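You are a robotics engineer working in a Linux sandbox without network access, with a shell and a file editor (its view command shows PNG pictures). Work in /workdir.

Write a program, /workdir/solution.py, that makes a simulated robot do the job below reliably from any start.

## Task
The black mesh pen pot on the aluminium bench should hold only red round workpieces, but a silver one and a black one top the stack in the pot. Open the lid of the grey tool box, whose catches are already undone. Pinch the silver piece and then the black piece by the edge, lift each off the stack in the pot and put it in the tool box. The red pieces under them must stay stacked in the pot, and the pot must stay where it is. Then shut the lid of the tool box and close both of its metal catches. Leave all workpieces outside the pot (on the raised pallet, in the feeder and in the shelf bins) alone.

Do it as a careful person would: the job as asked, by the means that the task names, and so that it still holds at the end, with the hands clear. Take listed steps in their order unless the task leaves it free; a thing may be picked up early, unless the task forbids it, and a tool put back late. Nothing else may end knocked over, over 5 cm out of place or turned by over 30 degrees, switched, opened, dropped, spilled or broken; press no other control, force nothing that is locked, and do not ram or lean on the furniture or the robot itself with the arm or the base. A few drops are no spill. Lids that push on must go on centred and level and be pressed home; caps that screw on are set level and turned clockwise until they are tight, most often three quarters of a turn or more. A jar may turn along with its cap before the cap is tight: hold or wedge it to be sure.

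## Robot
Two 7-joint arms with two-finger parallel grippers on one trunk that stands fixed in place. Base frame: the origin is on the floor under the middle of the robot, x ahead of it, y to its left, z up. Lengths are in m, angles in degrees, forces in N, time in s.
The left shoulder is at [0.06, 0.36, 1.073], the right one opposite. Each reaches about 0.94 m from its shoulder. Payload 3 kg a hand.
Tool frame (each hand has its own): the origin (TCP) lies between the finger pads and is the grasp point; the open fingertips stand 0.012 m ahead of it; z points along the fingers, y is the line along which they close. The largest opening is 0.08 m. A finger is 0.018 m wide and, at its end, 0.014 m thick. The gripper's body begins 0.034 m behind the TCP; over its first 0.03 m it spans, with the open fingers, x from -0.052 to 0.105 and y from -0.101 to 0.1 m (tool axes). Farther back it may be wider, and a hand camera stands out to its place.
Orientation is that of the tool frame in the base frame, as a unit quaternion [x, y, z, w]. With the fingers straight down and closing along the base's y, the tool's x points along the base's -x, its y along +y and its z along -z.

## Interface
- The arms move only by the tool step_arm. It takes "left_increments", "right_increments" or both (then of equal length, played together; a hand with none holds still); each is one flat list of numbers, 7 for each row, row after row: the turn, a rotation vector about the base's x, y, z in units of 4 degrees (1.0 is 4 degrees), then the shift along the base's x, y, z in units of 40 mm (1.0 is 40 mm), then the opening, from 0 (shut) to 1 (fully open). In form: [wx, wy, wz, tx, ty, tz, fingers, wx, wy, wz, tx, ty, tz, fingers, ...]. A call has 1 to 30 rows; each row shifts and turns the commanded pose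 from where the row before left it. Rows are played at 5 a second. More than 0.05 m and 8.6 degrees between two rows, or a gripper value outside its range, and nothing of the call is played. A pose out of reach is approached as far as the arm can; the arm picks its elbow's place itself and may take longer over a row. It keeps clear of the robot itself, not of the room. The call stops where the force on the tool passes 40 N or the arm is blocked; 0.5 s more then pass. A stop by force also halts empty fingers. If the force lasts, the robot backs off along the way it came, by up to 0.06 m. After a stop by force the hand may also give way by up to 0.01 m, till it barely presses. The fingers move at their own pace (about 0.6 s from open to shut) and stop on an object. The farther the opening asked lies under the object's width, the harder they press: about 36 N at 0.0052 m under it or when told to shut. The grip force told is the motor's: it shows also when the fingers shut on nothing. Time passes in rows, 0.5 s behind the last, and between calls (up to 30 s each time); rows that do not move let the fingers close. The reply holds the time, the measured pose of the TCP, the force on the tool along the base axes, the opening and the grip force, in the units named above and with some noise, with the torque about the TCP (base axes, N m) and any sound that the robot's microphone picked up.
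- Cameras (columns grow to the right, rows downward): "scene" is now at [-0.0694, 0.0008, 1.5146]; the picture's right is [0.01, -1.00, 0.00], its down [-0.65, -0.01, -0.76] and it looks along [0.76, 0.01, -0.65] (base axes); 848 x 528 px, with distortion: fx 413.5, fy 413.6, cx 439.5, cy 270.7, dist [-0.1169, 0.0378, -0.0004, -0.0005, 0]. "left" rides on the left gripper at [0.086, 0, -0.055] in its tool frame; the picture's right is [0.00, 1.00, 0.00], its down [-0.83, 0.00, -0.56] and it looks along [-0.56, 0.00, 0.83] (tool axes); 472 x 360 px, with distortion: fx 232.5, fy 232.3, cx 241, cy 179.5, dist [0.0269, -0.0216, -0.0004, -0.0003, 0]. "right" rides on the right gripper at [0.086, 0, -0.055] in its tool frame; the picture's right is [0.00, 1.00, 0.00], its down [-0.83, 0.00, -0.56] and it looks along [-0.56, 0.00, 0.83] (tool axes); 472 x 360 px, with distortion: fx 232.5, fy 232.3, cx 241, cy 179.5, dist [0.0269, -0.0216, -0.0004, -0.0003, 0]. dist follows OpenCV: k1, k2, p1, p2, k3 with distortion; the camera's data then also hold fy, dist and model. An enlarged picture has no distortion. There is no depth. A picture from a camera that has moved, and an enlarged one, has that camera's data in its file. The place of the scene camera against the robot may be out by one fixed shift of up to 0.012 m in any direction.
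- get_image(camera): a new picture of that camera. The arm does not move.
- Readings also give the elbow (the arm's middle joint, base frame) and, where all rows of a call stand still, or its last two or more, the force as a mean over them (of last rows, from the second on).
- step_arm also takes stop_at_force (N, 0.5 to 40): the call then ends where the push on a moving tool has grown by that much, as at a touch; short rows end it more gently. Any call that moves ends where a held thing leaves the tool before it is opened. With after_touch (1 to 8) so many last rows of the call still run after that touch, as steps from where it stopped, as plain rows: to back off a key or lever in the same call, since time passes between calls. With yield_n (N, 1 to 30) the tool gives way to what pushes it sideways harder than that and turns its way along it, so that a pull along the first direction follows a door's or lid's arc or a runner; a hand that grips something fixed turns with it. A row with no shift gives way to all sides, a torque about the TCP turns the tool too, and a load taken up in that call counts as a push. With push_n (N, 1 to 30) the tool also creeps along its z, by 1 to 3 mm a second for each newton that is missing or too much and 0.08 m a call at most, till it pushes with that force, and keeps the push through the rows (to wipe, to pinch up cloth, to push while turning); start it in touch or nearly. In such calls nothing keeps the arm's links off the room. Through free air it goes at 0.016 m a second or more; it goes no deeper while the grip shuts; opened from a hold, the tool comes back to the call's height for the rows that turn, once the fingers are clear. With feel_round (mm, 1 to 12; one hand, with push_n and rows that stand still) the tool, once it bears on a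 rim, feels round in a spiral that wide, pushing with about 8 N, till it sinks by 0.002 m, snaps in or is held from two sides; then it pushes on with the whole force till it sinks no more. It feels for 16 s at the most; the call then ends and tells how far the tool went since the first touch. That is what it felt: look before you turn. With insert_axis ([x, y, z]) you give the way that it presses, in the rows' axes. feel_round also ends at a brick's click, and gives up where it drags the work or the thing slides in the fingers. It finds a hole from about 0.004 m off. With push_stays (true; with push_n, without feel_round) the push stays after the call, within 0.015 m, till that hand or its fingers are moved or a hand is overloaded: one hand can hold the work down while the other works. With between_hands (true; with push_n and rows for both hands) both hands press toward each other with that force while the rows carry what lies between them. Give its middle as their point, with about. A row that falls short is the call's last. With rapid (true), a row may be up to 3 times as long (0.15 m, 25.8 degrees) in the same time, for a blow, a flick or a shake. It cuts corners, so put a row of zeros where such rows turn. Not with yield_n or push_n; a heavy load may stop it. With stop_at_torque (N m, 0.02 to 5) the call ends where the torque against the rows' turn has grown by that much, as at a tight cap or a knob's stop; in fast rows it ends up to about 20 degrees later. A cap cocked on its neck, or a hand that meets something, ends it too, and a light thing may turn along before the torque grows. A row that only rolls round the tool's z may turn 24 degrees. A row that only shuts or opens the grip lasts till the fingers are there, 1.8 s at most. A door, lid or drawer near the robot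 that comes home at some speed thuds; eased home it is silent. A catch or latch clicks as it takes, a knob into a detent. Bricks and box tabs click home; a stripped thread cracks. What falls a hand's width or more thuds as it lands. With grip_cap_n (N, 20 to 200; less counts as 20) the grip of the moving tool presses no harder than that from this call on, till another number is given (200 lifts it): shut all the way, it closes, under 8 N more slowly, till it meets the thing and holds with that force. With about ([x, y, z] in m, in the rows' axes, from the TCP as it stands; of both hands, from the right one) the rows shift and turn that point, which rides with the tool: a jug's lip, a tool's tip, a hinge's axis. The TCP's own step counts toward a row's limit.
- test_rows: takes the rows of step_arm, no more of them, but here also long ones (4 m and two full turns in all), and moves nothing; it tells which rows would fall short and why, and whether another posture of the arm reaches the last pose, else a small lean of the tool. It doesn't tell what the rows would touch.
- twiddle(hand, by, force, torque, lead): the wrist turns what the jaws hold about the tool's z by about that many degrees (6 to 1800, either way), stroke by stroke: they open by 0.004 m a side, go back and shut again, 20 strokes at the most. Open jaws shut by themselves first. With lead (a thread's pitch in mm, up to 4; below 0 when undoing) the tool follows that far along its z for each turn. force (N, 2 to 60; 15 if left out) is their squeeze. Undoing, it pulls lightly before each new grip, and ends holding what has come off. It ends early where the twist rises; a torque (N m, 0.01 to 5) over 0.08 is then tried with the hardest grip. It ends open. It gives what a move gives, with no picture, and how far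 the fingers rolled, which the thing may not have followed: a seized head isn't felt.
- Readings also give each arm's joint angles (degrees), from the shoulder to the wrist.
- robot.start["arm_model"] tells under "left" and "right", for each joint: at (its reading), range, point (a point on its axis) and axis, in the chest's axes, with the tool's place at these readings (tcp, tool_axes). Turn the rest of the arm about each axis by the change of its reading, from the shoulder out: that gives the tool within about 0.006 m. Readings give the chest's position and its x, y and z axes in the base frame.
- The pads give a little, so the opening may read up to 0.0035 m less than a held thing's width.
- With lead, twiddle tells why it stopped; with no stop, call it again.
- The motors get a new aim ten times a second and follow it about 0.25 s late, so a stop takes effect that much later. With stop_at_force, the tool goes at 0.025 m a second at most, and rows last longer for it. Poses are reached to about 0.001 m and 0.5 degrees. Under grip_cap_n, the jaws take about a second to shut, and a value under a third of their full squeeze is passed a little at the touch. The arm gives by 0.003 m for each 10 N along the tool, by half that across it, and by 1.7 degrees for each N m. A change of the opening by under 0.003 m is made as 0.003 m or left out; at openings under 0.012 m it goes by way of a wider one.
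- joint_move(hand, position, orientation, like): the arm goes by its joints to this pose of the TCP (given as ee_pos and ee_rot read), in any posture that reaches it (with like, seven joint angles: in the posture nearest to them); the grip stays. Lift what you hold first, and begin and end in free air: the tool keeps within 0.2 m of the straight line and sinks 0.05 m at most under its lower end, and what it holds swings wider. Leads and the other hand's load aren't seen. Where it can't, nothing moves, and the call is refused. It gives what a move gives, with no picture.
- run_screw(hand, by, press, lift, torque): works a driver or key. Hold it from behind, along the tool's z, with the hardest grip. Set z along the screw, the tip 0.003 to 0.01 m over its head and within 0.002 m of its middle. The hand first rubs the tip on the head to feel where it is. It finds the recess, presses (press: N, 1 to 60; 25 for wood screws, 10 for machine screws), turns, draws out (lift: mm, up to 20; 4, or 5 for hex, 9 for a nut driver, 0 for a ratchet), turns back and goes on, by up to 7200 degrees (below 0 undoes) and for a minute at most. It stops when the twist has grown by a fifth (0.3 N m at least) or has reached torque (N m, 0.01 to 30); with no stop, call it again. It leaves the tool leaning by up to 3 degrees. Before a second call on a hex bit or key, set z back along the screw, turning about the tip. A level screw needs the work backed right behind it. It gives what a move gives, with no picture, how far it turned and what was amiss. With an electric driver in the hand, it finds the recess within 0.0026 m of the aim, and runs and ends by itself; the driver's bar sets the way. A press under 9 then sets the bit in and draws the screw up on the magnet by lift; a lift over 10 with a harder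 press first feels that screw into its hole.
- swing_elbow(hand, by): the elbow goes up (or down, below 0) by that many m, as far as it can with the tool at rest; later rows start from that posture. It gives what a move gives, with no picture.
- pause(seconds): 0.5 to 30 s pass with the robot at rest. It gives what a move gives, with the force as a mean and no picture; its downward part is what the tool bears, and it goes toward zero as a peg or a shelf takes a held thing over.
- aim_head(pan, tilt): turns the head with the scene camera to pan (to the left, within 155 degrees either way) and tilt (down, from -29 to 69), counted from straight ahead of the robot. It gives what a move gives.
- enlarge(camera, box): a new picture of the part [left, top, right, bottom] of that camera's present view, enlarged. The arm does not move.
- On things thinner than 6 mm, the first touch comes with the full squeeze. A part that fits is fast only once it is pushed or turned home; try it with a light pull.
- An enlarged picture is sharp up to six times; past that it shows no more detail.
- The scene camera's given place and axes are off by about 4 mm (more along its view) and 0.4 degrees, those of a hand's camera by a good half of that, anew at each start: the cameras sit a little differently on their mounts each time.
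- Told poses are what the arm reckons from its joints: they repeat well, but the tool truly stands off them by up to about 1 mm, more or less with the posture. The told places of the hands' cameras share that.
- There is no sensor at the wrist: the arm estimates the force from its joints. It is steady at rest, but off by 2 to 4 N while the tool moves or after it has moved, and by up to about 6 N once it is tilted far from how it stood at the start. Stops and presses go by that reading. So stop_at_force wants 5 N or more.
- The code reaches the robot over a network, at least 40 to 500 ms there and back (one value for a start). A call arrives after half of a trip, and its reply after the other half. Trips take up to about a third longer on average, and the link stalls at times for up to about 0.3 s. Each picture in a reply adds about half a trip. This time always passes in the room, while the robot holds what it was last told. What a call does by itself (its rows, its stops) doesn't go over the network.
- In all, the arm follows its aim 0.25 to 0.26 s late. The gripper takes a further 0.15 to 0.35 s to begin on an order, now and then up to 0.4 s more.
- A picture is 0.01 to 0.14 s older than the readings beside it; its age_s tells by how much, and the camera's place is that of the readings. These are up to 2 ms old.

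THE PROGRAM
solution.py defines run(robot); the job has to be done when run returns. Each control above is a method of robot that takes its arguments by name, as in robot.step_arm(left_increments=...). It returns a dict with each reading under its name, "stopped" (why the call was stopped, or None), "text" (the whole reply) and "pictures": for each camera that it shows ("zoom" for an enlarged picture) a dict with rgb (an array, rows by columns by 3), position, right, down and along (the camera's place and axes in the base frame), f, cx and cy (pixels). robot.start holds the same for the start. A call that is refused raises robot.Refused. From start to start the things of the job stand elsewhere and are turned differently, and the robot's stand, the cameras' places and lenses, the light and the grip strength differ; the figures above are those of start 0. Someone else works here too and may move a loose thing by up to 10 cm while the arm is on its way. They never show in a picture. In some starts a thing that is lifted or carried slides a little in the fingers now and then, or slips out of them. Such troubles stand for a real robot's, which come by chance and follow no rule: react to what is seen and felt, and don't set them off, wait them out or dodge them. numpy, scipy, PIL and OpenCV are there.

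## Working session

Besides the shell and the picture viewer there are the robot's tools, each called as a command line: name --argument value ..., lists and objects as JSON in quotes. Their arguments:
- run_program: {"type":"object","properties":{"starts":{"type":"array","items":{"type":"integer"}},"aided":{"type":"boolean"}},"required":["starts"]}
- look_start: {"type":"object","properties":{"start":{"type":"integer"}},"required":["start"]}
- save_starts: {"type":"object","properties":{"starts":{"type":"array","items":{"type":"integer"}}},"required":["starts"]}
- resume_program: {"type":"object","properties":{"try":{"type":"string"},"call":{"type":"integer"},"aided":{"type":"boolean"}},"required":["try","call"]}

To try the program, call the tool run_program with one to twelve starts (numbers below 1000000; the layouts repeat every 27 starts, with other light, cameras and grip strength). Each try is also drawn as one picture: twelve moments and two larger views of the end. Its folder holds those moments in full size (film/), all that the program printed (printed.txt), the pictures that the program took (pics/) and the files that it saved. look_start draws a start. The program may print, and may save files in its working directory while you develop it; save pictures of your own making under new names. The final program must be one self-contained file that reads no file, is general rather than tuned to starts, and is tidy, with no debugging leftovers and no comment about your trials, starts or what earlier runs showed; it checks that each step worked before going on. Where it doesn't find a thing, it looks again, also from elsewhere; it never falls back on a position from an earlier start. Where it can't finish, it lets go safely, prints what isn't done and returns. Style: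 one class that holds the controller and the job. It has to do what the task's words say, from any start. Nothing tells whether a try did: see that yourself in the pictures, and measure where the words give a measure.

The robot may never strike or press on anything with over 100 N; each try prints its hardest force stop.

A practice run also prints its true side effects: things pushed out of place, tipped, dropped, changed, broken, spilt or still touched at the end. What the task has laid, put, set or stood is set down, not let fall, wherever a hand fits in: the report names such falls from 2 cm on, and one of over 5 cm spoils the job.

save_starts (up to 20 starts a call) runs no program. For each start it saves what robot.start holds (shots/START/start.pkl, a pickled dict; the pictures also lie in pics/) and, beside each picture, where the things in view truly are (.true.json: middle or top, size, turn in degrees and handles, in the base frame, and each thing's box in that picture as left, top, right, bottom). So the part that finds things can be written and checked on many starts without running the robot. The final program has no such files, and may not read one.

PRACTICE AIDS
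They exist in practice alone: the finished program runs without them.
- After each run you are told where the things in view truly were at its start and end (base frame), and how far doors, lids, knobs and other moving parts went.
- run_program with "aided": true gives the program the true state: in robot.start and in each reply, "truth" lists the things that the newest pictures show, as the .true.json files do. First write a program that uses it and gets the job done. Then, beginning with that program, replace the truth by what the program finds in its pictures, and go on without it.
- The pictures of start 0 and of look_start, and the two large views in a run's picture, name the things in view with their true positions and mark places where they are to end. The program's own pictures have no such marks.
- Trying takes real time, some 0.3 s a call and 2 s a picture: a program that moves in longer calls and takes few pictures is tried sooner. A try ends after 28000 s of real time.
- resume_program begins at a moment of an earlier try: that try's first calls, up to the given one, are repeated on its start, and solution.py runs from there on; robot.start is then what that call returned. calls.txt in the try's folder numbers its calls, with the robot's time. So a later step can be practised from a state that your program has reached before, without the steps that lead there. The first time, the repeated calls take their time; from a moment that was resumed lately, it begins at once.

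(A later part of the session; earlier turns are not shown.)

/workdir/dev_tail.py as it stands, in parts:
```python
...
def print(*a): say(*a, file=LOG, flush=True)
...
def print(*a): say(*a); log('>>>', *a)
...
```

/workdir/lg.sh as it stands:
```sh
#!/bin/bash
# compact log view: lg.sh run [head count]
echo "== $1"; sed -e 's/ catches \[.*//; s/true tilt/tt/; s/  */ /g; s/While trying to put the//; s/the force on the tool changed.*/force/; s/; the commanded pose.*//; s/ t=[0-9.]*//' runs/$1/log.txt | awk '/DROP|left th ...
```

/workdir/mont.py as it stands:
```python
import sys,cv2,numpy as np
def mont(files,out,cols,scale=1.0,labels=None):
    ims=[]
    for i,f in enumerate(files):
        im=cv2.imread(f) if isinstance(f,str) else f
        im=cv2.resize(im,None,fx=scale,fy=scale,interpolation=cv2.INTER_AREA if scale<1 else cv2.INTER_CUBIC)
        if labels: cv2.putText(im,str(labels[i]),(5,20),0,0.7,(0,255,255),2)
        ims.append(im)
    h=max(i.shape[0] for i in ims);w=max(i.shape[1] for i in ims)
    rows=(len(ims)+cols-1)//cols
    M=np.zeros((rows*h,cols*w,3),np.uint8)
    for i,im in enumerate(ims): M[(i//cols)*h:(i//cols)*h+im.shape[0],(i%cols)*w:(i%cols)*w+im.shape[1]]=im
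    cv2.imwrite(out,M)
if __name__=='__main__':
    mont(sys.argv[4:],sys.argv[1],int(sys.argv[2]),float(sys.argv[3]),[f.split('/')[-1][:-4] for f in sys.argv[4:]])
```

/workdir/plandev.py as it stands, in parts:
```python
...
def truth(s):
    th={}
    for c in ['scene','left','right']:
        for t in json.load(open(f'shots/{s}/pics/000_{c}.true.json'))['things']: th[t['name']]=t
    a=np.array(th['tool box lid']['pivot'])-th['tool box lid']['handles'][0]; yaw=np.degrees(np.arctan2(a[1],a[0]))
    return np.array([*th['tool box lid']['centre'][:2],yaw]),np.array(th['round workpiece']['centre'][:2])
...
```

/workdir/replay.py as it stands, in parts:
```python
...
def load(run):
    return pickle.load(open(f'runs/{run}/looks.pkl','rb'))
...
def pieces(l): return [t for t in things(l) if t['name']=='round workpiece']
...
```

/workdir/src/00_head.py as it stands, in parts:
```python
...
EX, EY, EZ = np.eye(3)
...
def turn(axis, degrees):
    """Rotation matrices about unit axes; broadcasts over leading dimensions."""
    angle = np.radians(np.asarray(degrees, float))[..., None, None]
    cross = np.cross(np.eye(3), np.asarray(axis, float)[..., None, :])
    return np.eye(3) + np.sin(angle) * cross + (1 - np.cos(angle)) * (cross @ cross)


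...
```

```bash
cd /workdir; cat src/70* src/80*
```

```text
    # ------------------------------------------------------------------ finding things

    def look(self, *cameras):
        return [self.read_picture(camera, self.robot.get_image(camera=camera)['pictures'][camera]) for camera in cameras]

    def calibrate(self, shot):
        """Find how a hand's camera sits on its mount, from the fingers in its picture."""
        marks = self.finger_marks(shot)
        shifts = np.array(list(itertools.product(np.linspace(-0.006, 0.006, 13), repeat=3))) * [1, 1, 1.3]
        self.state[CAMERA[shot.camera][:3]] = -shifts[np.argmax(self.scan(shot, marks, shifts @ shot.axes, 1.0))]
        self.refine(shot, marks, 0.001)

    def fit(self, shots, outline, slack):
        """Fit an outline to pictures; give the share of its marks that then agree with them."""
        for shot in shots:
            self.refine(shot, outline(shot), slack)
        matched, total = self.agreement(shots, outline)
        return matched / (total + 10)

    def best_guess(self, places, guesses, spread, judge, needed):
        """Keep the guess at some entries of the estimate that `judge()` rates best, if it is good enough."""
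        before = self.state, self.spread
        results = [(needed, *before)]
        for guess in guesses:
            self.state, self.spread = before[0].copy(), before[1].copy()
            self.state[places] = guess
            self.loosen(places, spread)
            results.append((judge(), self.state, self.spread))
        rating, self.state, self.spread = max(results, key=lambda result: result[0])
        return rating > needed

    def find_box(self, shots, lids):
        """Find the box with its lid at one of some angles; once it is known, round its last place."""
        def judge():
            share = self.fit(shots, self.box_marks, 0.01)
            matched, total = self.agreement(shots, self.front_marks)
            return share + 0.2 * (matched - 0.55 * total) / (total + 30)

        known, last, last_lid, guesses = self.box_found, self.state[BOX], self.state[LID], []
        for self.state[LID] in lids:
            if known:
                pose = self.search_box(shots[:1], last[:2], 0.13, last[2] + np.arange(-24, 25, 3.0))[0]
                poses = [last, pose] if (np.abs(pose - last) > [0.012, 0.012, 4]).any() else [last]
            else:
                poses = self.search_box(shots[:1], WORK_MIDDLE, WORK_REACH, np.arange(0, 180, 3.0))
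                poses += [pose + [0, 0, 180] for pose in poses]
            guesses += [(*pose, self.state[LID]) for pose in poses]
        self.state[LID], self.box_found = last_lid, True
        spread = [0.006, 0.006, 1.5, 1e-4] if known else [0.02, 0.02, 4, 1e-4]
        found = self.best_guess(BOX + [LID], guesses, spread, judge, 0.5 if known else 0.6)
        self.box_found = known or found
        return found

    def bench_grid(self, reach, cell):
        ticks = np.arange(-reach, reach, cell)
        return np.stack(np.broadcast_arrays(WORK_MIDDLE[0] + ticks[:, None], WORK_MIDDLE[1] + ticks, self.state[BENCH]), -1)

    def find_pot(self, shots):
        """Find the pot where it last was, or else round a column of red pieces."""
        def judge():
            return self.fit(shots, self.pot_marks, 0.007)

        known, last = self.pot_found, self.state[POT]
        grid, guesses = self.bench_grid(WORK_REACH, 0.003), [last] if known else []
        for shot in shots:
            surface = grid + PIECE_RADIUS * unit((shot.eye - grid) * [1, 1, 0])
            places = grid[np.min([self.tint(shot, surface + z * EZ, [0]) for z in (0.04, 0.055, 0.075)], axis=0) > 0.12]
            if len(places):
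                self.state[POT] = np.median(places[:, :2], axis=0)
                scores = self.scan(shot, self.pot_marks(shot), places - self.frame('pot')[1], 1.0)
                guesses.append(places[np.argmax(scores), :2])
        self.state[POT], self.pot_found = last, True
        found = self.best_guess(POT, guesses, 0.006, judge, 0.45 if known else 0.5)
        self.pot_found = known or found
        return found

    def find_panel(self, shots):
        """Search the bench for the control box's row of a green key, a blue key and a yellow collar."""
        grid, yaws, best = self.bench_grid(WORK_REACH + 0.2, 0.003), np.arange(0, 360, 2.0), 0.08
        collar = STOP_COLLAR + 0.019 * apply(turn(EZ, np.arange(0, 360, 45)), EX)
        for shot in shots:
            green = self.tint(shot, grid + GREEN_KEY, [1])
            places = grid[green > 0.04][:, None]
            if not len(places):
                continue
            blue = self.tint(shot, places + turn(EZ, yaws) @ BLUE_KEY, [2])
            yellow = np.mean([self.tint(shot, places + turn(EZ, yaws) @ point, [0, 1]) for point in collar], axis=0)
            scores = np.cbrt(green[green > 0.04][:, None] * blue * yellow)
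            place, yaw = np.unravel_index(np.argmax(scores), scores.shape)
            if scores[place, yaw] > best:
                best, self.state[PANEL], self.panel_found = scores[place, yaw], (*places[place, 0, :2], yaws[yaw]), True
        return self.panel_found

    def spot_piece(self, shots, guesses, reach, needed=0.35):
        """Find a piece within reach (sideways) of some guesses at its middle and axis."""
        def roughness(shifts):
            return np.mean([self.scan(shot, self.plain_marks(shot), shifts, 1.0) for shot in shots], axis=0)

        def judge():
            lean = abs(unit(self.state[PIECE[3:]])[2])
            return self.fit(shots, self.piece_marks, 0.004) - roughness(np.zeros((1, 3)))[0] - 0.05 * (0.01 < lean < 0.99)

        before, results = self.state[PIECE], []
        pixel = length(shots[0].eye - guesses[0][:3]) / shots[0].focal[0]
        ticks = np.linspace(-reach, reach, 2 * int(reach / max(2.5 * pixel, 0.002)) + 1)
        shifts = np.array(list(itertools.product(ticks, ticks, [0])))
        for self.state[PIECE] in guesses:
            scores = np.mean([self.scan(shot, self.piece_marks(shot), shifts, 1.5) for shot in shots], axis=0)
            best = np.argsort(-scores)[:len(scores) // 10 + 1]
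            scores = scores[best] - roughness(shifts[best])
            results.append((scores.max(), self.state[PIECE] + np.append(shifts[best[np.argmax(scores)]], [0, 0, 0])))
        self.state[PIECE] = before
        guesses = [guess for _, guess in sorted(results, key=lambda result: -result[0])[:10]]
        return self.best_guess(PIECE, guesses, [0.003, 0.003, 0.002] + [0.06] * 3, judge, needed)

    def stack_piece(self):
        """Middle and axis of the piece that tops the stack."""
        return np.append(self.locate('pot', (self.stack_top() - PIECE_HEIGHT / 2) * EZ), EZ)

    def resting_poses(self, place, levels, tilts=(0, 90)):
        """Middles and axes of a piece that rests at a place, at some levels over the bench."""
        poses = []
        for level, tilt in itertools.product(levels, np.radians(tilts)):
            middle = self.state[BENCH] + level + PIECE_HEIGHT / 2 * np.cos(tilt) + PIECE_RADIUS * np.sin(tilt)
            yaws = np.linspace(0, np.pi if tilt > 1.5 else 2 * np.pi, 1 + int(12 * np.sin(tilt)), endpoint=False)
            poses += [(*place, middle, np.sin(tilt) * np.cos(yaw), np.sin(tilt) * np.sin(yaw), np.cos(tilt)) for yaw in yaws]
        return np.array(poses)

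    def piece_looks(self, shot, colour):
        """Whether the piece in question may be of a colour, by the part of it that faces a camera."""
        middle = self.frame('piece')[1]
        sight = unit(shot.eye - middle)
        spokes = apply(turn(sight, np.arange(0, 360, 15)), unit(np.cross(sight, shot.axes[0])))
        points = middle + np.array([0.004, 0.008, 0.012])[:, None, None] * spokes
        if np.median(self.tint(shot, points, [0])) > 0.12:
            return colour == 'red'
        level = np.percentile(self.sample(shot.rgb, self.project(shot, points)[0]).mean(-1), 85)
        return {'silver': level > 78, 'black': level < 125}.get(colour, False)

    def changes(self, shots):
        """Places on the bench that look different from before a piece fell, the clearest first."""
        grid = self.bench_grid(WORK_REACH + 0.1, 0.004)
        points = grid[::2, ::2].reshape(-1, 3) + 0.015 * EZ
        pot = np.c_[self.locate('pot', np.outer((0.02, 0.05, 0.08, 0.11), EZ)), np.full(4, POT_RADIUS + 0.008)]
        total = views = np.zeros(len(points))
        for pair in zip(shots, self.tidy_shots):
            (now, inside), (before, was_inside) = (self.top_view(shot, shot.shade, grid[..., :2], 0.015) for shot in pair)
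            before += cv2.GaussianBlur(now - before, (0, 0), 10)
            around = np.ones((5, 5))
            change = np.maximum(np.maximum(now - cv2.dilate(before, around), cv2.erode(before, around) - now), 0)
            seen = (inside & was_inside)[::2, ::2].ravel()
            blockers = Record(eye=pair[0].eye, robot=np.vstack([pair[0].robot, pair[1].robot, pot]))
            for part in np.array_split(np.flatnonzero(seen), 10):
                seen[part] = self.unhidden(blockers, points[part])
            total = total + seen * cv2.GaussianBlur(np.minimum(change, 0.25), (0, 0), 3)[::2, ::2].ravel()
            views = views + seen
        axes, origin = self.frame('body')
        outside = (np.abs((points - origin) @ axes)[:, :2] > [HALF_U + 0.008, HALF_V + 0.008]).any(1)
        ahead = np.min([length((points - arm.points[0])[:, :2]) for arm in self.arms.values()], axis=0) > 0.2
        scores, places = total / (views + 0.5) * outside * ahead, []
        while scores.max() > 0.02 and len(places) < 3:
            places.append(points[np.argmax(scores), :2])
            log('   change', np.round(places[-1], 3), np.round(scores.max(), 3))
            scores[length(points[:, :2] - places[-1]) < 0.06] = 0
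        return places

    def inspect(self, colour, place, reach, levels, tilts):
        """Look for a piece round a place from above, and then from another side."""
        guesses = self.resting_poses(place, levels, tilts)
        shots = self.look_at(guesses.mean(0)[:3], 0.16 + 1.5 * reach)
        if not (shots and self.spot_piece(shots, guesses, reach)):
            return False
        shots += self.look_at(self.state[PIECE[:3]], 0.2, shots[0].eye)
        guesses[:, :2] = self.state[PIECE[:2]]
        return self.spot_piece(shots[::-1], guesses, 0.02, 0.45) and self.piece_looks(shots[-1], colour)

    def find_piece(self, colour):
        """Look for a piece that has fallen: on the pot, where the bench has changed and in the box."""
        for hand in HANDS:
            self.park(hand)
        slants = range(0, 91, 18)
        spots = [(place, 0.04, (0, 0.008, 0.016), slants) for place in self.changes(self.look('scene', *HANDS))]
        on_pot = (self.state[POT], 0.035, self.stack_top() + np.arange(-0.024, 0.017, 0.008), slants)
        in_box = [(self.locate('body', v * EY)[:2], 0.08, [WALL], (0, 90)) for v in (-0.11, 0, 0.11)]
        spots += sorted([on_pot] + in_box, key=lambda spot: length(spot[0] - self.fell_at[:2]))
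        if not any(self.inspect(colour, *spot) for spot in spots):
            raise self.Trouble(f'the {colour} piece was not found')

    def look_at(self, target, distance, away_from=(0, 0, 0)):
        """Bring a free hand's camera over a point, well away from a place; give its picture, if an arm gets there."""
        for plan in self.view_plans(target, distance, np.array(away_from))[:1]:
            self.park(HANDS[plan.hand == 'left'])
            self.travel(plan.hand, plan.path[0])
            if self.opening[plan.hand] < FULL_WIDTH:
                self.grip(plan.hand, FULL_WIDTH)
            return self.look(plan.hand)
        return []

    def search(self, name, find, shots, last=None):
        """Run `find` on pictures, and on more of them from above till it succeeds."""
        places = [] if last is None else [last]
        places += [np.add(WORK_MIDDLE, (0, side)) for side in (0, 0.25, -0.25)]
        while not find(shots):
            if not places:
                raise self.Trouble(f'{name} was not found')
            shots = self.look_at(np.append(places.pop(0), self.state[BENCH]), 0.62) + shots[:2]

    def survey(self):
        """With both arms out of the way, find the box, the control box and the pot."""
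        for hand in HANDS:
            self.park(hand)
        shots = self.look('scene', *HANDS)
        lids = (0, LID_OPEN) if self.box_found else (0,)
        self.search('the tool box', lambda views: self.find_box(views, lids), shots, self.state[BOX[:2]] if self.box_found else None)
        self.search('the pen pot', self.find_pot, shots, self.state[POT] if self.pot_found else None)
        if not self.panel_found:
            self.find_panel(shots)
        return shots

    def watch_box(self, hand, lids=None):
        """Fit the box from close by; give the pictures."""
        shots = self.look('scene', hand)
        if not self.find_box(shots, lids or [self.state[LID]]):
            raise self.Trouble('the tool box is not as it was')
        return shots

    def watch_piece(self, hand, colour):
        """Fit the piece that is to be picked up from close by."""
        shots = self.look('scene', hand)
        if self.fell_at is None:
            if not self.find_pot(shots):
                raise self.Trouble('the pen pot is not as it was')
            self.state[PIECE] = self.stack_piece()
        if not self.spot_piece(shots[1:], [self.state[PIECE]], 0.02) or self.piece_looks(shots[1], 'red'):
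            self.stacked, self.fell_at = STACK.index(colour), self.state[PIECE[:3]]
            raise self.Trouble(f'the {colour} piece is not where it was expected')

    def watch_hold(self, hand, shot):
        """See how the piece sits in the fingers, as it may have slid."""
        hold, (point, axes) = self.held[hand], self.pose(hand)
        guesses = [np.append(point + axes @ hold.middle - slid * EZ, axes @ hold.axis) for slid in np.arange(0, 0.021, 0.002)]
        if self.spot_piece([shot], guesses, 0):
            hold.middle, hold.axis = (self.state[PIECE[:3]] - point) @ axes, unit(self.state[PIECE[3:]]) @ axes

    # ------------------------------------------------------------------ the job

    def approach(self, find_plans, route, watch):
        """Bring a hand to the start of the best route, and give the hand and the route as seen from there."""
        for _ in range(3):
            plans = find_plans()
            if not plans:
                raise self.Trouble('no arm can do this here')
            self.plan, hand = plans[0], plans[0].hand
            self.park(HANDS[hand == 'left'])
            self.travel(hand, self.plan.path[0])
            watch(hand)
            way = route(*self.plan.choice)
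            if length(way.points[0] - self.pose(hand)[0]) < 0.02:
                if not self.held[hand] and self.opening[hand] != way.opening:
                    self.grip(hand, way.opening, grip_cap_n=200)
                self.way_out[hand] = way.points[0], way.axes[0]
                return hand, way
        raise self.Trouble('things keep moving')

    def swing_lid(self, end):
        """Take the lid by its tab and lead it to one of its ends."""
        if round(self.state[LID]) == end:
            return
        hand, way = self.approach(lambda: self.lid_plans(min(end, LID_OPEN - 1)), self.lid_route, self.watch_box)
        self.move(hand, way.points[:1], way.axes[:1])
        self.move(hand, way.points[1:2], way.axes[1:2], stop_at_force=10)
        self.settle(hand, way.points[1], way.axes[1])
        if abs(self.grip(hand, 0, grip_cap_n=25) - TAB_WIDTH) > 0.005:
            raise self.Trouble('the fingers missed the tab of the lid')
        if not self.follow(hand, way.points[2:-2], way.axes[2:-2], speed=0.08):
            reached = 1 + np.argmin(length(way.points[1:-1] - self.pose(hand)[0]))
            self.follow(hand, way.points[reached:0:-1], way.axes[reached:0:-1], speed=0.05)
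            raise self.Trouble('the lid was blocked')
        self.way_out[hand] = way.points[-1], way.axes[-1]
        self.move(hand, way.points[-2:-1], way.axes[-2:-1], speed=0.005)
        self.grip(hand, FULL_WIDTH)
        self.move(hand, way.points[-1:], way.axes[-1:])
        self.state[LID], self.way_out[hand] = end, None
        self.watch_box(hand, (0, LID_OPEN))
        if round(self.state[LID]) != end:
            raise self.Trouble('the lid slipped from the fingers')

    def take_piece(self, colour):
        """Pinch a piece and lift it, off the stack or from where it fell."""
        if self.fell_at is not None:
            self.find_piece(colour)
        else:
            self.state[PIECE] = self.stack_piece()
        hand, way = self.approach(self.pick_plans, self.pick_route, lambda hand: self.watch_piece(hand, colour))
        self.move(hand, way.points[:2], way.axes[:2])
        self.watch_piece(hand, colour)
        way = self.pick_route(*self.plan.choice)
        self.move(hand, way.points[1:2], way.axes[1:2])
        self.touch_down(hand, way.points[2], way.axes[2], 0.002 * way.on_rim)
        self.stacked = STACK.index(colour)
        self.grip(hand, 0, grip_cap_n=200)
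        self.held[hand] = way.hold
        self.check_hold(hand)
        self.move(hand, way.points[3:], way.axes[3:], speed=0.05)
        self.way_out[hand] = None
        self.watch_hold(hand, *self.look(hand))

    def touch_down(self, hand, point, axes, beyond):
        """Go to a point, or on down by `beyond`, but no farther than to a touch near it."""
        for _ in range(3):
            before = self.pose(hand)[0]
            if self.follow(hand, [point - beyond * EZ], [axes], speed=0.02, stop_at_force=6):
                return self.settle(hand, point - beyond * EZ, axes)
            if length(self.pose(hand)[0] - point) < 0.004:
                return self.move(hand, [self.pose(hand)[0] + 0.0005 * EZ], [axes])
            if length(self.pose(hand)[0] - before) < 0.002:
                break
        raise self.Trouble(f'the {hand} hand met something on its way down')

    def stow_piece(self, colour, hand):
        """Set the piece in a hand down in the box."""
        def watch(_):
            self.watch_hold(hand, self.watch_box(hand)[1])

        _, way = self.approach(lambda: self.stow_plans(hand, self.held[hand]), self.stow_route, watch)
        self.move(hand, way.points[:-1], way.axes[:-1], speed=0.06)
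        self.touch_down(hand, way.points[-1], way.axes[-1], 0.004)
        hold, (point, axes) = self.held[hand], self.pose(hand)
        self.held[hand], self.fell_at = None, point
        self.grip(hand, way.opening)
        self.move(hand, way.points[-2::-1], way.axes[-2::-1])
        self.way_out[hand] = None
        self.state[PIECE] = np.append(point + axes @ hold.middle, axes @ hold.axis)
        if not self.spot_piece(self.look(hand), [self.state[PIECE]], 0.015):
            raise self.Trouble('the piece is not seen where it was set down')
        self.stowed[colour], self.fell_at = self.state[PIECE[:2]], None

    def move_piece(self, colour):
        self.swing_lid(LID_OPEN)
        self.tidy_shots = self.tidy_shots or self.survey()
        if not any(self.held.values()):
            self.take_piece(colour)
        self.stow_piece(colour, next(hand for hand in HANDS if self.held[hand]))

    def close_catch(self, catch):
        """Tip a catch up till it clicks."""
        self.swing_lid(0)
        hand, way = self.approach(lambda: self.catch_plans(catch), self.catch_route, self.watch_box)
        self.move(hand, way.points[:2], way.axes[:2])
        self.move(hand, way.points[2:3], way.axes[2:3], stop_at_force=10)
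        self.clicked = False
        self.follow(hand, way.points[3:-1], way.axes[3:-1], stop_at_force=12)
        self.move(hand, way.points[-1:], way.axes[-1:])
        self.way_out[hand] = None
        self.state[catch] = 0
        shots = self.watch_box(hand)
        if not self.clicked:
            self.state[catch] = CATCH_OPEN
            raise self.Trouble('the catch did not take')

    def attempt(self, name, step, *arguments):
        """Do a step, after a trouble anew from a fresh survey; tell whether it was done."""
        for tried in range(TRIES):
            try:
                if tried:
                    self.back_off()
                    self.survey()
                step(*arguments)
                return True
            except self.Trouble as trouble:
                print(f'While trying to {name}: {trouble}.')
                self.failed_plans += [self.plan] if self.plan else []
                self.plan = None
        return False

    def begin(self):
        for hand in HANDS:
            self.calibrate(*self.look(hand))
        self.command('aim_head', pan=0, tilt=48)
        self.survey()

    def withdraw(self):
        self.back_off()
        for hand in HANDS:
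            self.park(hand)

    def work(self):
        steps = [('find the tool box and the pot', self.begin), ('open the lid', self.swing_lid, LID_OPEN),
                 *((f'put the {colour} piece in the box', self.move_piece, colour) for colour in TO_MOVE),
                 ('shut the lid', self.swing_lid, 0),
                 *((f'close the {side} catch', self.close_catch, catch) for side, catch in zip(HANDS, CATCHES))]
        while steps and self.attempt(*steps[0]):
            steps.pop(0)
        self.attempt('take the hands away', self.withdraw)
        print('Not done: ' + '; '.join(step[0] for step in steps) + '.' if steps else 'The job is done.')


def run(robot):
    Job(robot).work()
```

```bash
cd /workdir; ./lg.sh 018_start5 70; ./lg.sh 018_start6 50; ./lg.sh 018_start7 50; cat replay.py; cat plandev.py; cat t1.py
```

```text
== 018_start5
 #41 step_arm stopped in row 6 (left hand): the held thing left the tool
>>>  silver piece in the box: the piece is not between the fingers.
 change [ 1.058 -0.334] 0.041
 change [ 1.146 -0.366] 0.023
 inspect [ 1.058 -0.334] 0.04
 inspect [ 1.146 -0.366] 0.04
 inspect [0.53 0.207] 0.035
piece #53 ok [0.57, 0.52, 0.51] at [0.529 0.215 0.912] tilt 1 err [-0.1 5.2 14.6] tt 0
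 travel posture off by 6.8 [-7. 0. 7. -0. 1. 0. -0.]
piece #58 ok [0.66, 0.6, 0.51] at [0.528 0.211 0.897] tilt 1 err [-0.7 0.9 0.1] tt 0
PLAN pick_route left cost 3.3 [290.438, 0.0] [48, 34, 190, 35]
piece #62 ok [0.72] at [0.528 0.211 0.897] tilt 2 err [-1.3 0.8 -0.2] tt 0
piece #66 ok [0.67] at [0.528 0.211 0.896] tilt 2 err [-1. 0.8 -0.8] tt 0
 grip #70 0.0393 40.4 at [0.528, 0.2108, 0.9009]
piece #72 ok [0.7, 0.69, 0.69] at [0.528 0.21 0.969] tilt 2 err [-0.1 0.2 -1.4] tt 0
 HOLD [-1. -0.1 5.1] slid 1.1
PLAN stow_route left cost 2.0 [-0.04, 0.075, 180.0, 8.0, 0.0] [11, 46, 76, 59]
DROP at [0.508 0.148 1.159]
 #75 step_arm heard: thud, thud
>>>  silver piece in the box: the piece is not between the fingers.
 change [0.514 0.146] 0.111
 change [0.458 0.122] 0.021
 change [ 0.986 -0.078] 0.02
 inspect [0.514 0.146] 0.04
 travel posture off by 3.3 [ 3. -1. -3. 0. 1. -0. -1.]
piece #89 ok [0.36, 0.34, 0.32] at [0.517 0.184 0.818] tilt 72 err [-12.9 -26. 10.5] tt 0
piece #94 FAIL [0.39, 0.37, 0.36] at [0.517 0.184 0.818] tilt 72 err [-12.9 -26. 10.5] tt 0
 inspect [0.458 0.122] 0.04
piece #99 FAIL [0.28, 0.28, 0.18] at [0.517 0.184 0.818] tilt 72 err [-12.9 -26. 10.5] tt 0
 inspect [ 0.986 -0.078] 0.04
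 inspect [0.529 0.208] 0.035
piece #102 ok [0.5, 0.45, 0.44] at [0.53 0.209 0.877] tilt 18 err [-0.5 -1.4 3.4] tt 0
 travel posture off by 3.6 [ 4. 2. -4. -0. -3. 0. 2.]
piece #107 ok [0.6, 0.52, 0.49] at [0.529 0.209 0.873] tilt 1 err [-1. -0.7 -1.3] tt 0
 looks silver False
 inspect [ 0.502 -0.133] 0.08
piece #112 FAIL [0.24, 0.22, 0.22] at [0.529 0.209 0.873] tilt 1 err [-1. -0.7 -1.3] tt 0
 inspect [ 0.612 -0.135] 0.08
piece #114 ok [0.35, 0.32, 0.25] at [ 0.678 -0.054 0.793] tilt 1 err [ 168.9 -198.7 2.4] tt 0
piece #120 FAIL [0.43, 0.42, 0.4] at [ 0.678 -0.054 0.793] tilt 1 err [ 168.9 -198.7 2.4] tt 0
 inspect [ 0.392 -0.132] 0.08
piece #126 ok [0.43, 0.4, 0.4] at [ 0.328 -0.207 0.802] tilt 89 err [-180.8 -351.7 11.3] tt 0
piece #134 FAIL [0.33, 0.3, 0.3] at [ 0.328 -0.207 0.802] tilt 89 err [-180.8 -351.7 11.3] tt 0
>>>  silver piece in the box: the silver piece was not found.
 change [0.514 0.146] 0.112
 change [0.458 0.122] 0.022
 inspect [0.514 0.146] 0.04
 travel posture off by 3.4 [ 3. -1. -3. -0. 1. 0. -1.]
piece #148 FAIL [0.34, 0.32, 0.31] at [ 0.328 -0.207 0.802] tilt 89 err [-180.8 -351.7 11.3] tt 0
 inspect [0.458 0.122] 0.04
 travel posture off by 4.5 [ 4. -1. -5. -0. 1. 1. -1.]
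piece #150 FAIL [0.3, 0.29, 0.2] at [ 0.328 -0.207 0.802] tilt 89 err [-180.8 -351.7 11.3] tt 0
 inspect [0.53 0.208] 0.035
piece #153 ok [0.5, 0.46, 0.45] at [0.53 0.209 0.877] tilt 18 err [-0.3 -1.2 3.3] tt 0
 travel posture off by 4.3 [ 4. 0. -4. 0. -1. 0. 0.]
piece #158 ok [0.55, 0.49, 0.48] at [0.529 0.21 0.872] tilt 2 err [-1.4 -0.3 -1.6] tt 0
 looks silver False
 inspect [ 0.502 -0.133] 0.08
piece #163 FAIL [0.18, 0.17, 0.14] at [0.529 0.21 0.872] tilt 2 err [-1.4 -0.3 -1.6] tt 0
 inspect [ 0.612 -0.135] 0.08
piece #165 ok [0.39, 0.29, 0.27] at [ 0.675 -0.069 0.802] tilt 90 err [ 166. -213.8 10.7] tt 0
piece #173 FAIL [0.25, 0.23, 0.16] at [ 0.675 -0.069 0.802] tilt 90 err [ 166. -213.8 10.7] tt 0
 inspect [ 0.392 -0.132] 0.08
piece #178 ok [0.44, 0.4, 0.39] at [ 0.329 -0.205 0.802] tilt 90 err [-180.3 -350.3 10.7] tt 0
piece #186 FAIL [0.32, 0.31, 0.31] at [ 0.329 -0.205 0.802] tilt 90 err [-180.3 -350.3 10.7] tt 0
>>>  silver piece in the box: the silver piece was not found.
 change [0.514 0.146] 0.113
 change [ 0.994 -0.07 ] 0.047
 change [0.458 0.122] 0.021
 inspect [0.514 0.146] 0.04
== 018_start6
DROP at [0.482 0.123 0.997]
 #69 step_arm heard: thud
>>>  black piece in the box: the piece is not between the fingers.
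 change [0.49 0.13] 0.146
 change [0.786 0.026] 0.026
 change [ 0.994 -0.022] 0.021
 inspect [0.49 0.13] 0.04
 travel posture off by 7.5 [ 7. -0. -7. -0. 0. 0. -0.]
piece #82 ok [0.66, 0.5, 0.47] at [0.491 0.127 0.79 ] tilt 1 err [-0.2 -0.4 -0.6] tt 0
piece #87 ok [0.66, 0.47, 0.42] at [0.492 0.127 0.791] tilt 1 err [1.4 0.3 0.2] tt 0
>>>  black piece in the box: no arm can do this here.
 change [0.49 0.13] 0.146
 inspect [0.49 0.13] 0.04
 travel posture off by 7.6 [ 8. -0. -7. -0. -0. 0. 0.]
piece #100 ok [0.66, 0.53, 0.49] at [0.491 0.127 0.79 ] tilt 1 err [ 0.1 -0.1 -0.8] tt 0
piece #105 ok [0.68, 0.5, 0.44] at [0.492 0.127 0.791] tilt 2 err [ 1.2 0.3 -0.2] tt 0
>>>  black piece in the box: no arm can do this here.
 change [0.49 0.13] 0.145
 change [ 0.946 -0.07 ] 0.032
 change [0.37 0.146] 0.02
 inspect [0.49 0.13] 0.04
 travel posture off by 7.4 [ 7. -0. -7. 0. 0. -0. -0.]
piece #118 ok [0.64, 0.5, 0.47] at [0.491 0.126 0.79 ] tilt 0 err [-0.1 -0.6 -0.9] tt 0
piece #123 ok [0.69, 0.51, 0.43] at [0.492 0.127 0.791] tilt 2 err [ 1. -0.1 -0.1] tt 0
>>>  black piece in the box: no arm can do this here.
 change [0.49 0.13] 0.145
 change [ 0.938 -0.078] 0.026
 change [0.954 0.002] 0.022
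 inspect [0.49 0.13] 0.04
 travel posture off by 7.0 [ 7. -0. -7. -0. 1. 0. -0.]
piece #136 ok [0.64, 0.51, 0.49] at [0.491 0.127 0.79 ] tilt 1 err [ 0.1 -0.3 -1. ] tt 0
piece #141 ok [0.69, 0.5, 0.45] at [0.492 0.127 0.791] tilt 2 err [ 1.1 0.1 -0.3] tt 0
>>>  black piece in the box: no arm can do this here.
 change [0.49 0.13] 0.145
 change [ 0.938 -0.078] 0.038
 change [0.37 0.146] 0.02
 inspect [0.49 0.13] 0.04
 travel posture off by 7.4 [ 7. -0. -7. -0. 0. 0. -0.]
piece #154 ok [0.66, 0.51, 0.47] at [0.491 0.127 0.79 ] tilt 1 err [ 0.1 -0.4 -1. ] tt 0
piece #159 ok [0.69, 0.49, 0.44] at [0.492 0.127 0.791] tilt 2 err [ 1.2 0.1 -0.3] tt 0
>>>  black piece in the box: no arm can do this here.
 change [0.49 0.13] 0.145
 inspect [0.49 0.13] 0.04
 travel posture off by 7.3 [ 7. -0. -7. -0. 1. -0. -1.]
piece #172 ok [0.66, 0.51, 0.45] at [0.491 0.127 0.79 ] tilt 1 err [ 0. -0.2 -1.2] tt 0
piece #177 ok [0.67, 0.49, 0.44] at [0.492 0.127 0.791] tilt 1 err [ 1.3 0.4 -0.3] tt 0
>>>  black piece in the box: no arm can do this here.
>>> Not done: put the black piece in the box; shut the lid; close the left catch; close the right catch.
END calls 181 cpu 124
== 018_start7
DROP at [0.439 0.078 0.994]
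 #70 step_arm heard: thud
>>>  black piece in the box: the piece is not between the fingers.
 change [0.37 0.194] 0.032
 change [0.786 0.074] 0.026
 inspect [0.37 0.194] 0.04
piece #84 ok [0.47, 0.46, 0.4] at [0.343 0.163 0.806] tilt 0 err [-96.1 83.9 11.5] tt 0
piece #87 FAIL [0.29, 0.27, 0.25] at [0.343 0.163 0.806] tilt 0 err [-96.1 83.9 11.5] tt 0
 inspect [0.786 0.074] 0.04
piece #96 FAIL [0.28, 0.27, 0.25] at [0.343 0.163 0.806] tilt 0 err [-96.1 83.9 11.5] tt 0
 inspect [0.47 0.016] 0.08
 travel posture off by 4.4 [-4. -0. 4. 0. -0. -0. 0.]
piece #99 ok [0.56, 0.34, 0.31] at [ 0.496 -0.024 0.794] tilt 1 err [ 0.7 -0.8 -1. ] tt 0
piece #104 ok [0.6, 0.3, 0.27] at [ 0.495 -0.022 0.795] tilt 0 err [ 0.4 0.5 -0. ] tt 0
 looks black False
 inspect [0.361 0.029] 0.08
piece #107 ok [0.56, 0.44, 0.39] at [0.44 0.078 0.794] tilt 1 err [ 0.6 -0.5 -0.7] tt 0
piece #112 ok [0.63, 0.41, 0.36] at [0.44 0.078 0.794] tilt 1 err [ 1.3 -0.6 -1.1] tt 0
>>>  black piece in the box: no arm can do this here.
 change [0.37 0.194] 0.031
 change [0.994 0.026] 0.02
 inspect [0.37 0.194] 0.04
piece #126 ok [0.47, 0.43, 0.4] at [0.343 0.163 0.806] tilt 0 err [-96.2 83.8 11.3] tt 0
piece #129 FAIL [0.31, 0.26, 0.26] at [0.343 0.163 0.806] tilt 0 err [-96.2 83.8 11.3] tt 0
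 inspect [0.994 0.026] 0.04
 inspect [0.47 0.015] 0.08
piece #132 ok [0.51, 0.28, 0.27] at [ 0.497 -0.022 0.794] tilt 1 err [ 1.8 1.4 -1.1] tt 0
piece #140 ok [0.64, 0.27, 0.26] at [ 0.496 -0.023 0.795] tilt 1 err [0.8 0.3 0.2] tt 0
 looks black False
 inspect [0.361 0.028] 0.08
 travel posture off by 3.4 [-3. -0. 3. 0. 1. -0. -1.]
piece #142 ok [0.65, 0.4, 0.36] at [0.439 0.078 0.793] tilt 1 err [-0.4 -1.5 -1.6] tt 0
piece #147 ok [0.69, 0.43, 0.43] at [0.439 0.078 0.795] tilt 1 err [ 0.3 -0.6 -0.1] tt 0
>>>  black piece in the box: no arm can do this here.
 change [0.37 0.194] 0.032
 inspect [0.37 0.194] 0.04
piece #162 ok [0.49, 0.49, 0.44] at [0.343 0.163 0.806] tilt 0 err [-96.3 84. 11.2] tt 0
piece #165 FAIL [0.34, 0.29, 0.26] at [0.343 0.163 0.806] tilt 0 err [-96.3 84. 11.2] tt 0
 inspect [0.47 0.015] 0.08
piece #168 ok [0.52, 0.27, 0.26] at [ 0.497 -0.022 0.794] tilt 1 err [ 1.9 0.9 -1.3] tt 0
piece #176 ok [0.65, 0.27, 0.27] at [ 0.496 -0.023 0.795] tilt 1 err [ 0.9 0.1 -0. ] tt 0
 looks black False
 inspect [0.36 0.028] 0.08
 travel posture off by 3.7 [-4. -0. 4. 0. 1. 0. -1.]
piece #178 ok [0.49, 0.41, 0.4] at [0.435 0.074 0.802] tilt 90 err [-4.2 -4.8 6.7] tt 0
 travel posture off by 9.4 [-9. -0. 9. 0. -0. -0. 0.]
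piece #183 ok [0.69, 0.44, 0.42] at [0.439 0.079 0.795] tilt 2 err [ 0.4 -0. -0.3] tt 0
>>>  black piece in the box: no arm can do this here.
 change [0.37 0.194] 0.031
 change [0.786 0.018] 0.025
from plandev import *
from mont import mont
def log(*a): print(*a)
def load(run):
    return pickle.load(open(f'runs/{run}/looks.pkl','rb'))
def job_at(D,l):
    j=Job(Record(start=D['start'])); j.reading=l['reading']
    for k,v in pickle.loads(pickle.dumps(l['attrs'])).items(): setattr(j,k,v)
    return j
def shot_of(D,l):
    return job_at(D,l).read_picture(l['camera'],l['picture'])
def things(l):
    T=l['truth']; T=T['things'] if isinstance(T,dict) else T
    return T or []
def pieces(l): return [t for t in things(l) if t['name']=='round workpiece']
def overlay(j,shot,pic,marks,scale=2):
    im=cv2.resize(pic['rgb'][...,::-1].copy(),None,fx=scale,fy=scale,interpolation=cv2.INTER_CUBIC)
    e=j.find_edges(shot,marks,4)
    if e is not None:
        ok=e.contrast*np.exp(-(e.offset/(1.2+0.001*e.scale))**2)
        for p,o in zip(e.pixels,ok): cv2.circle(im,tuple(np.int32((p+0.5)*scale-0.5)),1,(0,255,0) if o>0.5 else (0,0,255),-1)
    return im
def crop(im,p,r):
    im=cv2.copyMakeBorder(im,r,r,r,r,cv2.BORDER_CONSTANT); x,y=np.int32(np.clip(p,0,[im.shape[1]-2*r,im.shape[0]-2*r])); return im[y:y+2*r,x:x+2*r].copy()
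import pickle,json,time,sys,glob
src=''.join(open(f).read() for f in sorted(glob.glob('src/[0-9]*.py')))
def log(*a): print(*a)
exec(src)
def truth(s):
    th={}
    for c in ['scene','left','right']:
        for t in json.load(open(f'shots/{s}/pics/000_{c}.true.json'))['things']: th[t['name']]=t
    a=np.array(th['tool box lid']['pivot'])-th['tool box lid']['handles'][0]; yaw=np.degrees(np.arctan2(a[1],a[0]))
    return np.array([*th['tool box lid']['centre'][:2],yaw]),np.array(th['round workpiece']['centre'][:2])
def setq(j,h,q):
    j.reading[h+'_joint angles']=q; p,R=j.chain(h,q)[:2]; j.reading[h+'_ee_pos']=p; j.reading[h+'_ee_rot']=Rotation.from_matrix(R).as_quat()
def trial(s,box=None,pot=None,quiet=False):
    d=pickle.load(open(f'shots/{s}/start.pkl','rb')); j=Job(Record(start=d)); tb,tp=truth(s)
    j.state[BOX]=tb if box is None else box; j.state[POT]=tp if pot is None else pot; j.box_found=j.pot_found=True
    a=-45 if s in(3,20) else 0; j.state[PANEL]=[*(tp+(turn(EZ,a)@[0.338,-0.382,0])[:2]),a]; j.panel_found=True
    for h in HANDS: setq(j,h,j.rest[h])
    out=[];t=time.time();worst=[0]
    def go(name,plans,route,skip):
        if not plans: out.append(name+' NONE'); worst[0]=99; return None
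        p=plans[0]; o=HANDS[p.hand=='left']; n=0
        try:
            if abs(j.joints(o)-j.rest[o]).max()>1: j.find_path(o,j.rest[o]); setq(j,o,j.rest[o])
            n=len(j.find_path(p.hand,p.path[0]))-1
        except Job.Trouble: n='NOPATH'; worst[0]=99
        setq(j,p.hand,p.path[-1]); worst[0]=max(worst[0],p.cost)
        out.append(f"{name} {p.hand[0].upper()} {p.cost:.1f} ({','.join('%g'%round(c,3 if abs(c)<1 else 0) for c in p.choice[skip:])}) {n} {np.round(p.info).astype(int).tolist()}"); return p
    go('open',j.lid_plans(104),j.lid_route,1); j.state[LID]=105
    for name in 'sb':
        j.state[PIECE]=j.stack_piece()
        p=go('pick',j.pick_plans(),j.pick_route,0)
        if p is None: continue
        r=j.pick_route(*p.choice); h=p.hand; j.held[h]=r.hold; j.stacked-=1; q=j.joints(h)
        p=go('stow',j.stow_plans(h,r.hold),j.stow_route,1); j.held[h]=None
        if p: w=j.stow_route(*p.choice); j.stowed[name]=(w.points[-1]+w.axes[-1]@r.hold.middle)[:2]; setq(j,h,p.path[0]); out[-1]+=' dq%d'%abs(q-p.path[0]).max()
    go('shut',j.lid_plans(0),j.lid_route,1); j.state[LID]=0
    for c in CATCHES: go('catch',j.catch_plans(c),j.catch_route,1); j.state[c]=0
    if not quiet: print(s,'%.0fs'%(time.time()-t),' | '.join(out),flush=True)
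    return worst[0],out
if __name__=='__main__':
    for s in map(int,sys.argv[1:] or range(27)): trial(s)
from replay import *
for run in sys.argv[1:]:
    D=load(run); L=D['looks']; tidy=None; print(run)
    for l in L: l['attrs'].pop('fallen',0)
    for i,l in enumerate(L):
        if l['camera']!='scene': continue
        if l['tag'][-2:]==['move_piece','survey']: tidy=[shot_of(D,x) for x in L[i:i+3]]
        if l['tag'][-1]=='find_piece':
            j=job_at(D,l); j.tidy_shots=tidy; t=time.time(); print('#',l['n'],[t['centre'] for t in pieces(l) if t['centre'][2]<0.82]); j.changes([shot_of(D,x) for x in L[i:i+3]])
    print(time.time()-t)
```

```bash
cd /workdir; export OMP_NUM_THREADS=1; cat mont.py; cat > t3.py <<'E'
from replay import *
D=load('018_start5'); L=D['looks']
ims=[]
for l in L:
    if l['n'] in (82,83,84,85,86,87,88,89,94,148): 
        print(l['n'],l['camera'],l['tag'],[ (t['centre'],t.get('tilt')) for t in pieces(l)]); ims.append(cv2.resize(l['picture']['rgb'][...,::-1],(560,400)))
cv2.imwrite('v/a.png',np.vstack([np.hstack((ims+[ims[0]*0]*6)[i:i+3]) for i in (0,3)]))
for s in range(27):
    tb,tp=truth(s); print(s,np.round(tb,2),np.round((np.append(tp-tb[:2],0)@turn(EZ,tb[2]))[:2],3))
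E
python3 t3.py
```

```text
import sys,cv2,numpy as np
def mont(files,out,cols,scale=1.0,labels=None):
    ims=[]
    for i,f in enumerate(files):
        im=cv2.imread(f) if isinstance(f,str) else f
        im=cv2.resize(im,None,fx=scale,fy=scale,interpolation=cv2.INTER_AREA if scale<1 else cv2.INTER_CUBIC)
        if labels: cv2.putText(im,str(labels[i]),(5,20),0,0.7,(0,255,255),2)
        ims.append(im)
    h=max(i.shape[0] for i in ims);w=max(i.shape[1] for i in ims)
    rows=(len(ims)+cols-1)//cols
    M=np.zeros((rows*h,cols*w,3),np.uint8)
    for i,im in enumerate(ims): M[(i//cols)*h:(i//cols)*h+im.shape[0],(i%cols)*w:(i%cols)*w+im.shape[1]]=im
    cv2.imwrite(out,M)
if __name__=='__main__':
    mont(sys.argv[4:],sys.argv[1],int(sys.argv[2]),float(sys.argv[3]),[f.split('/')[-1][:-4] for f in sys.argv[4:]])
82 scene ['take_piece', 'take_piece', 'find_piece'] [([0.509, 0.145, 0.791], 0), ([0.53, 0.21, 0.874], 0), ([0.53, 0.21, 0.852], 0)]
83 left ['take_piece', 'take_piece', 'find_piece'] [([0.509, 0.145, 0.791], 0), ([0.53, 0.21, 0.874], 0), ([0.53, 0.21, 0.852], 0)]
84 right ['take_piece', 'take_piece', 'find_piece'] [([0.509, 0.145, 0.791], 0), ([0.53, 0.21, 0.874], 0), ([0.53, 0.21, 0.852], 0)]
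89 left ['inspect', 'inspect', 'look_at'] [([0.509, 0.145, 0.791], 0), ([0.53, 0.21, 0.874], 0), ([0.53, 0.21, 0.852], 0), ([0.53, 0.21, 0.829], 0), ([0.53, 0.21, 0.807], 0)]
94 left ['inspect', 'inspect', 'look_at'] [([0.509, 0.145, 0.791], 0), ([0.53, 0.21, 0.874], 0), ([0.53, 0.21, 0.852], 0), ([0.53, 0.21, 0.829], 0), ([0.53, 0.21, 0.807], 0)]
148 left ['inspect', 'inspect', 'look_at'] [([0.509, 0.145, 0.791], 0), ([0.53, 0.21, 0.874], 0), ([0.53, 0.21, 0.852], 0), ([0.53, 0.21, 0.829], 0), ([0.53, 0.21, 0.807], 0)]
0 [ 0.56 -0.19 61.5 ] [0.318 0.154]
1 [ 0.43 -0.12  7.36] [0.09  0.325]
2 [ 5.2000e-01 -4.0000e-02  1.1205e+02] [ 0.224 -0.102]
3 [  0.63  -0.11 -47.49] [0.047 0.293]
4 [  0.47  -0.11 -17.66] [-0.088  0.312]
5 [ 0.5  -0.13 88.91] [ 0.345 -0.025]
6 [ 5.000e-01 -4.000e-02 -9.298e+01] [-0.252 -0.033]
7 [ 4.700e-01  2.000e-02 -9.682e+01] [-0.242 -0.017]
8 [ 4.6000e-01 -1.3000e-01 -1.3731e+02] [-0.242 -0.237]
9 [ 5.9000e-01 -7.0000e-02 -1.0706e+02] [-0.264 -0.09 ]
10 [ 0.47 -0.04 20.84] [0.117 0.281]
11 [  0.51  -0.09 -38.66] [-0.205  0.288]
12 [  0.52  -0.14 112.56] [ 0.336 -0.096]
13 [  0.59  -0.23 -84.85] [-0.445 -0.02 ]
14 [ 0.48 -0.18 22.91] [0.131 0.309]
15 [ 5.8000e-01 -1.0000e-02  1.3346e+02] [ 0.23  -0.147]
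16 [ 4.8000e-01 -1.2000e-01  1.4931e+02] [ 0.166 -0.289]
17 [   0.57   -0.18 -100.09] [-0.38 -0.11]
18 [   0.61   -0.11 -100.67] [-0.305 -0.086]
19 [  0.52  -0.16 100.4 ] [ 0.413 -0.084]
20 [  0.58  -0.17 -16.47] [0.127 0.348]
21 [ 0.62 -0.04 30.22] [0.07  0.303]
22 [ 0.6  -0.16 73.46] [0.304 0.109]
23 [ 0.56 -0.09 25.59] [0.098 0.283]
24 [ 0.5  -0.2  22.56] [0.17  0.318]
25 [ 0.63 -0.07 41.54] [0.18  0.284]
26 [ 5.200e-01  7.000e-02 -8.076e+01] [-0.187  0.038]
```

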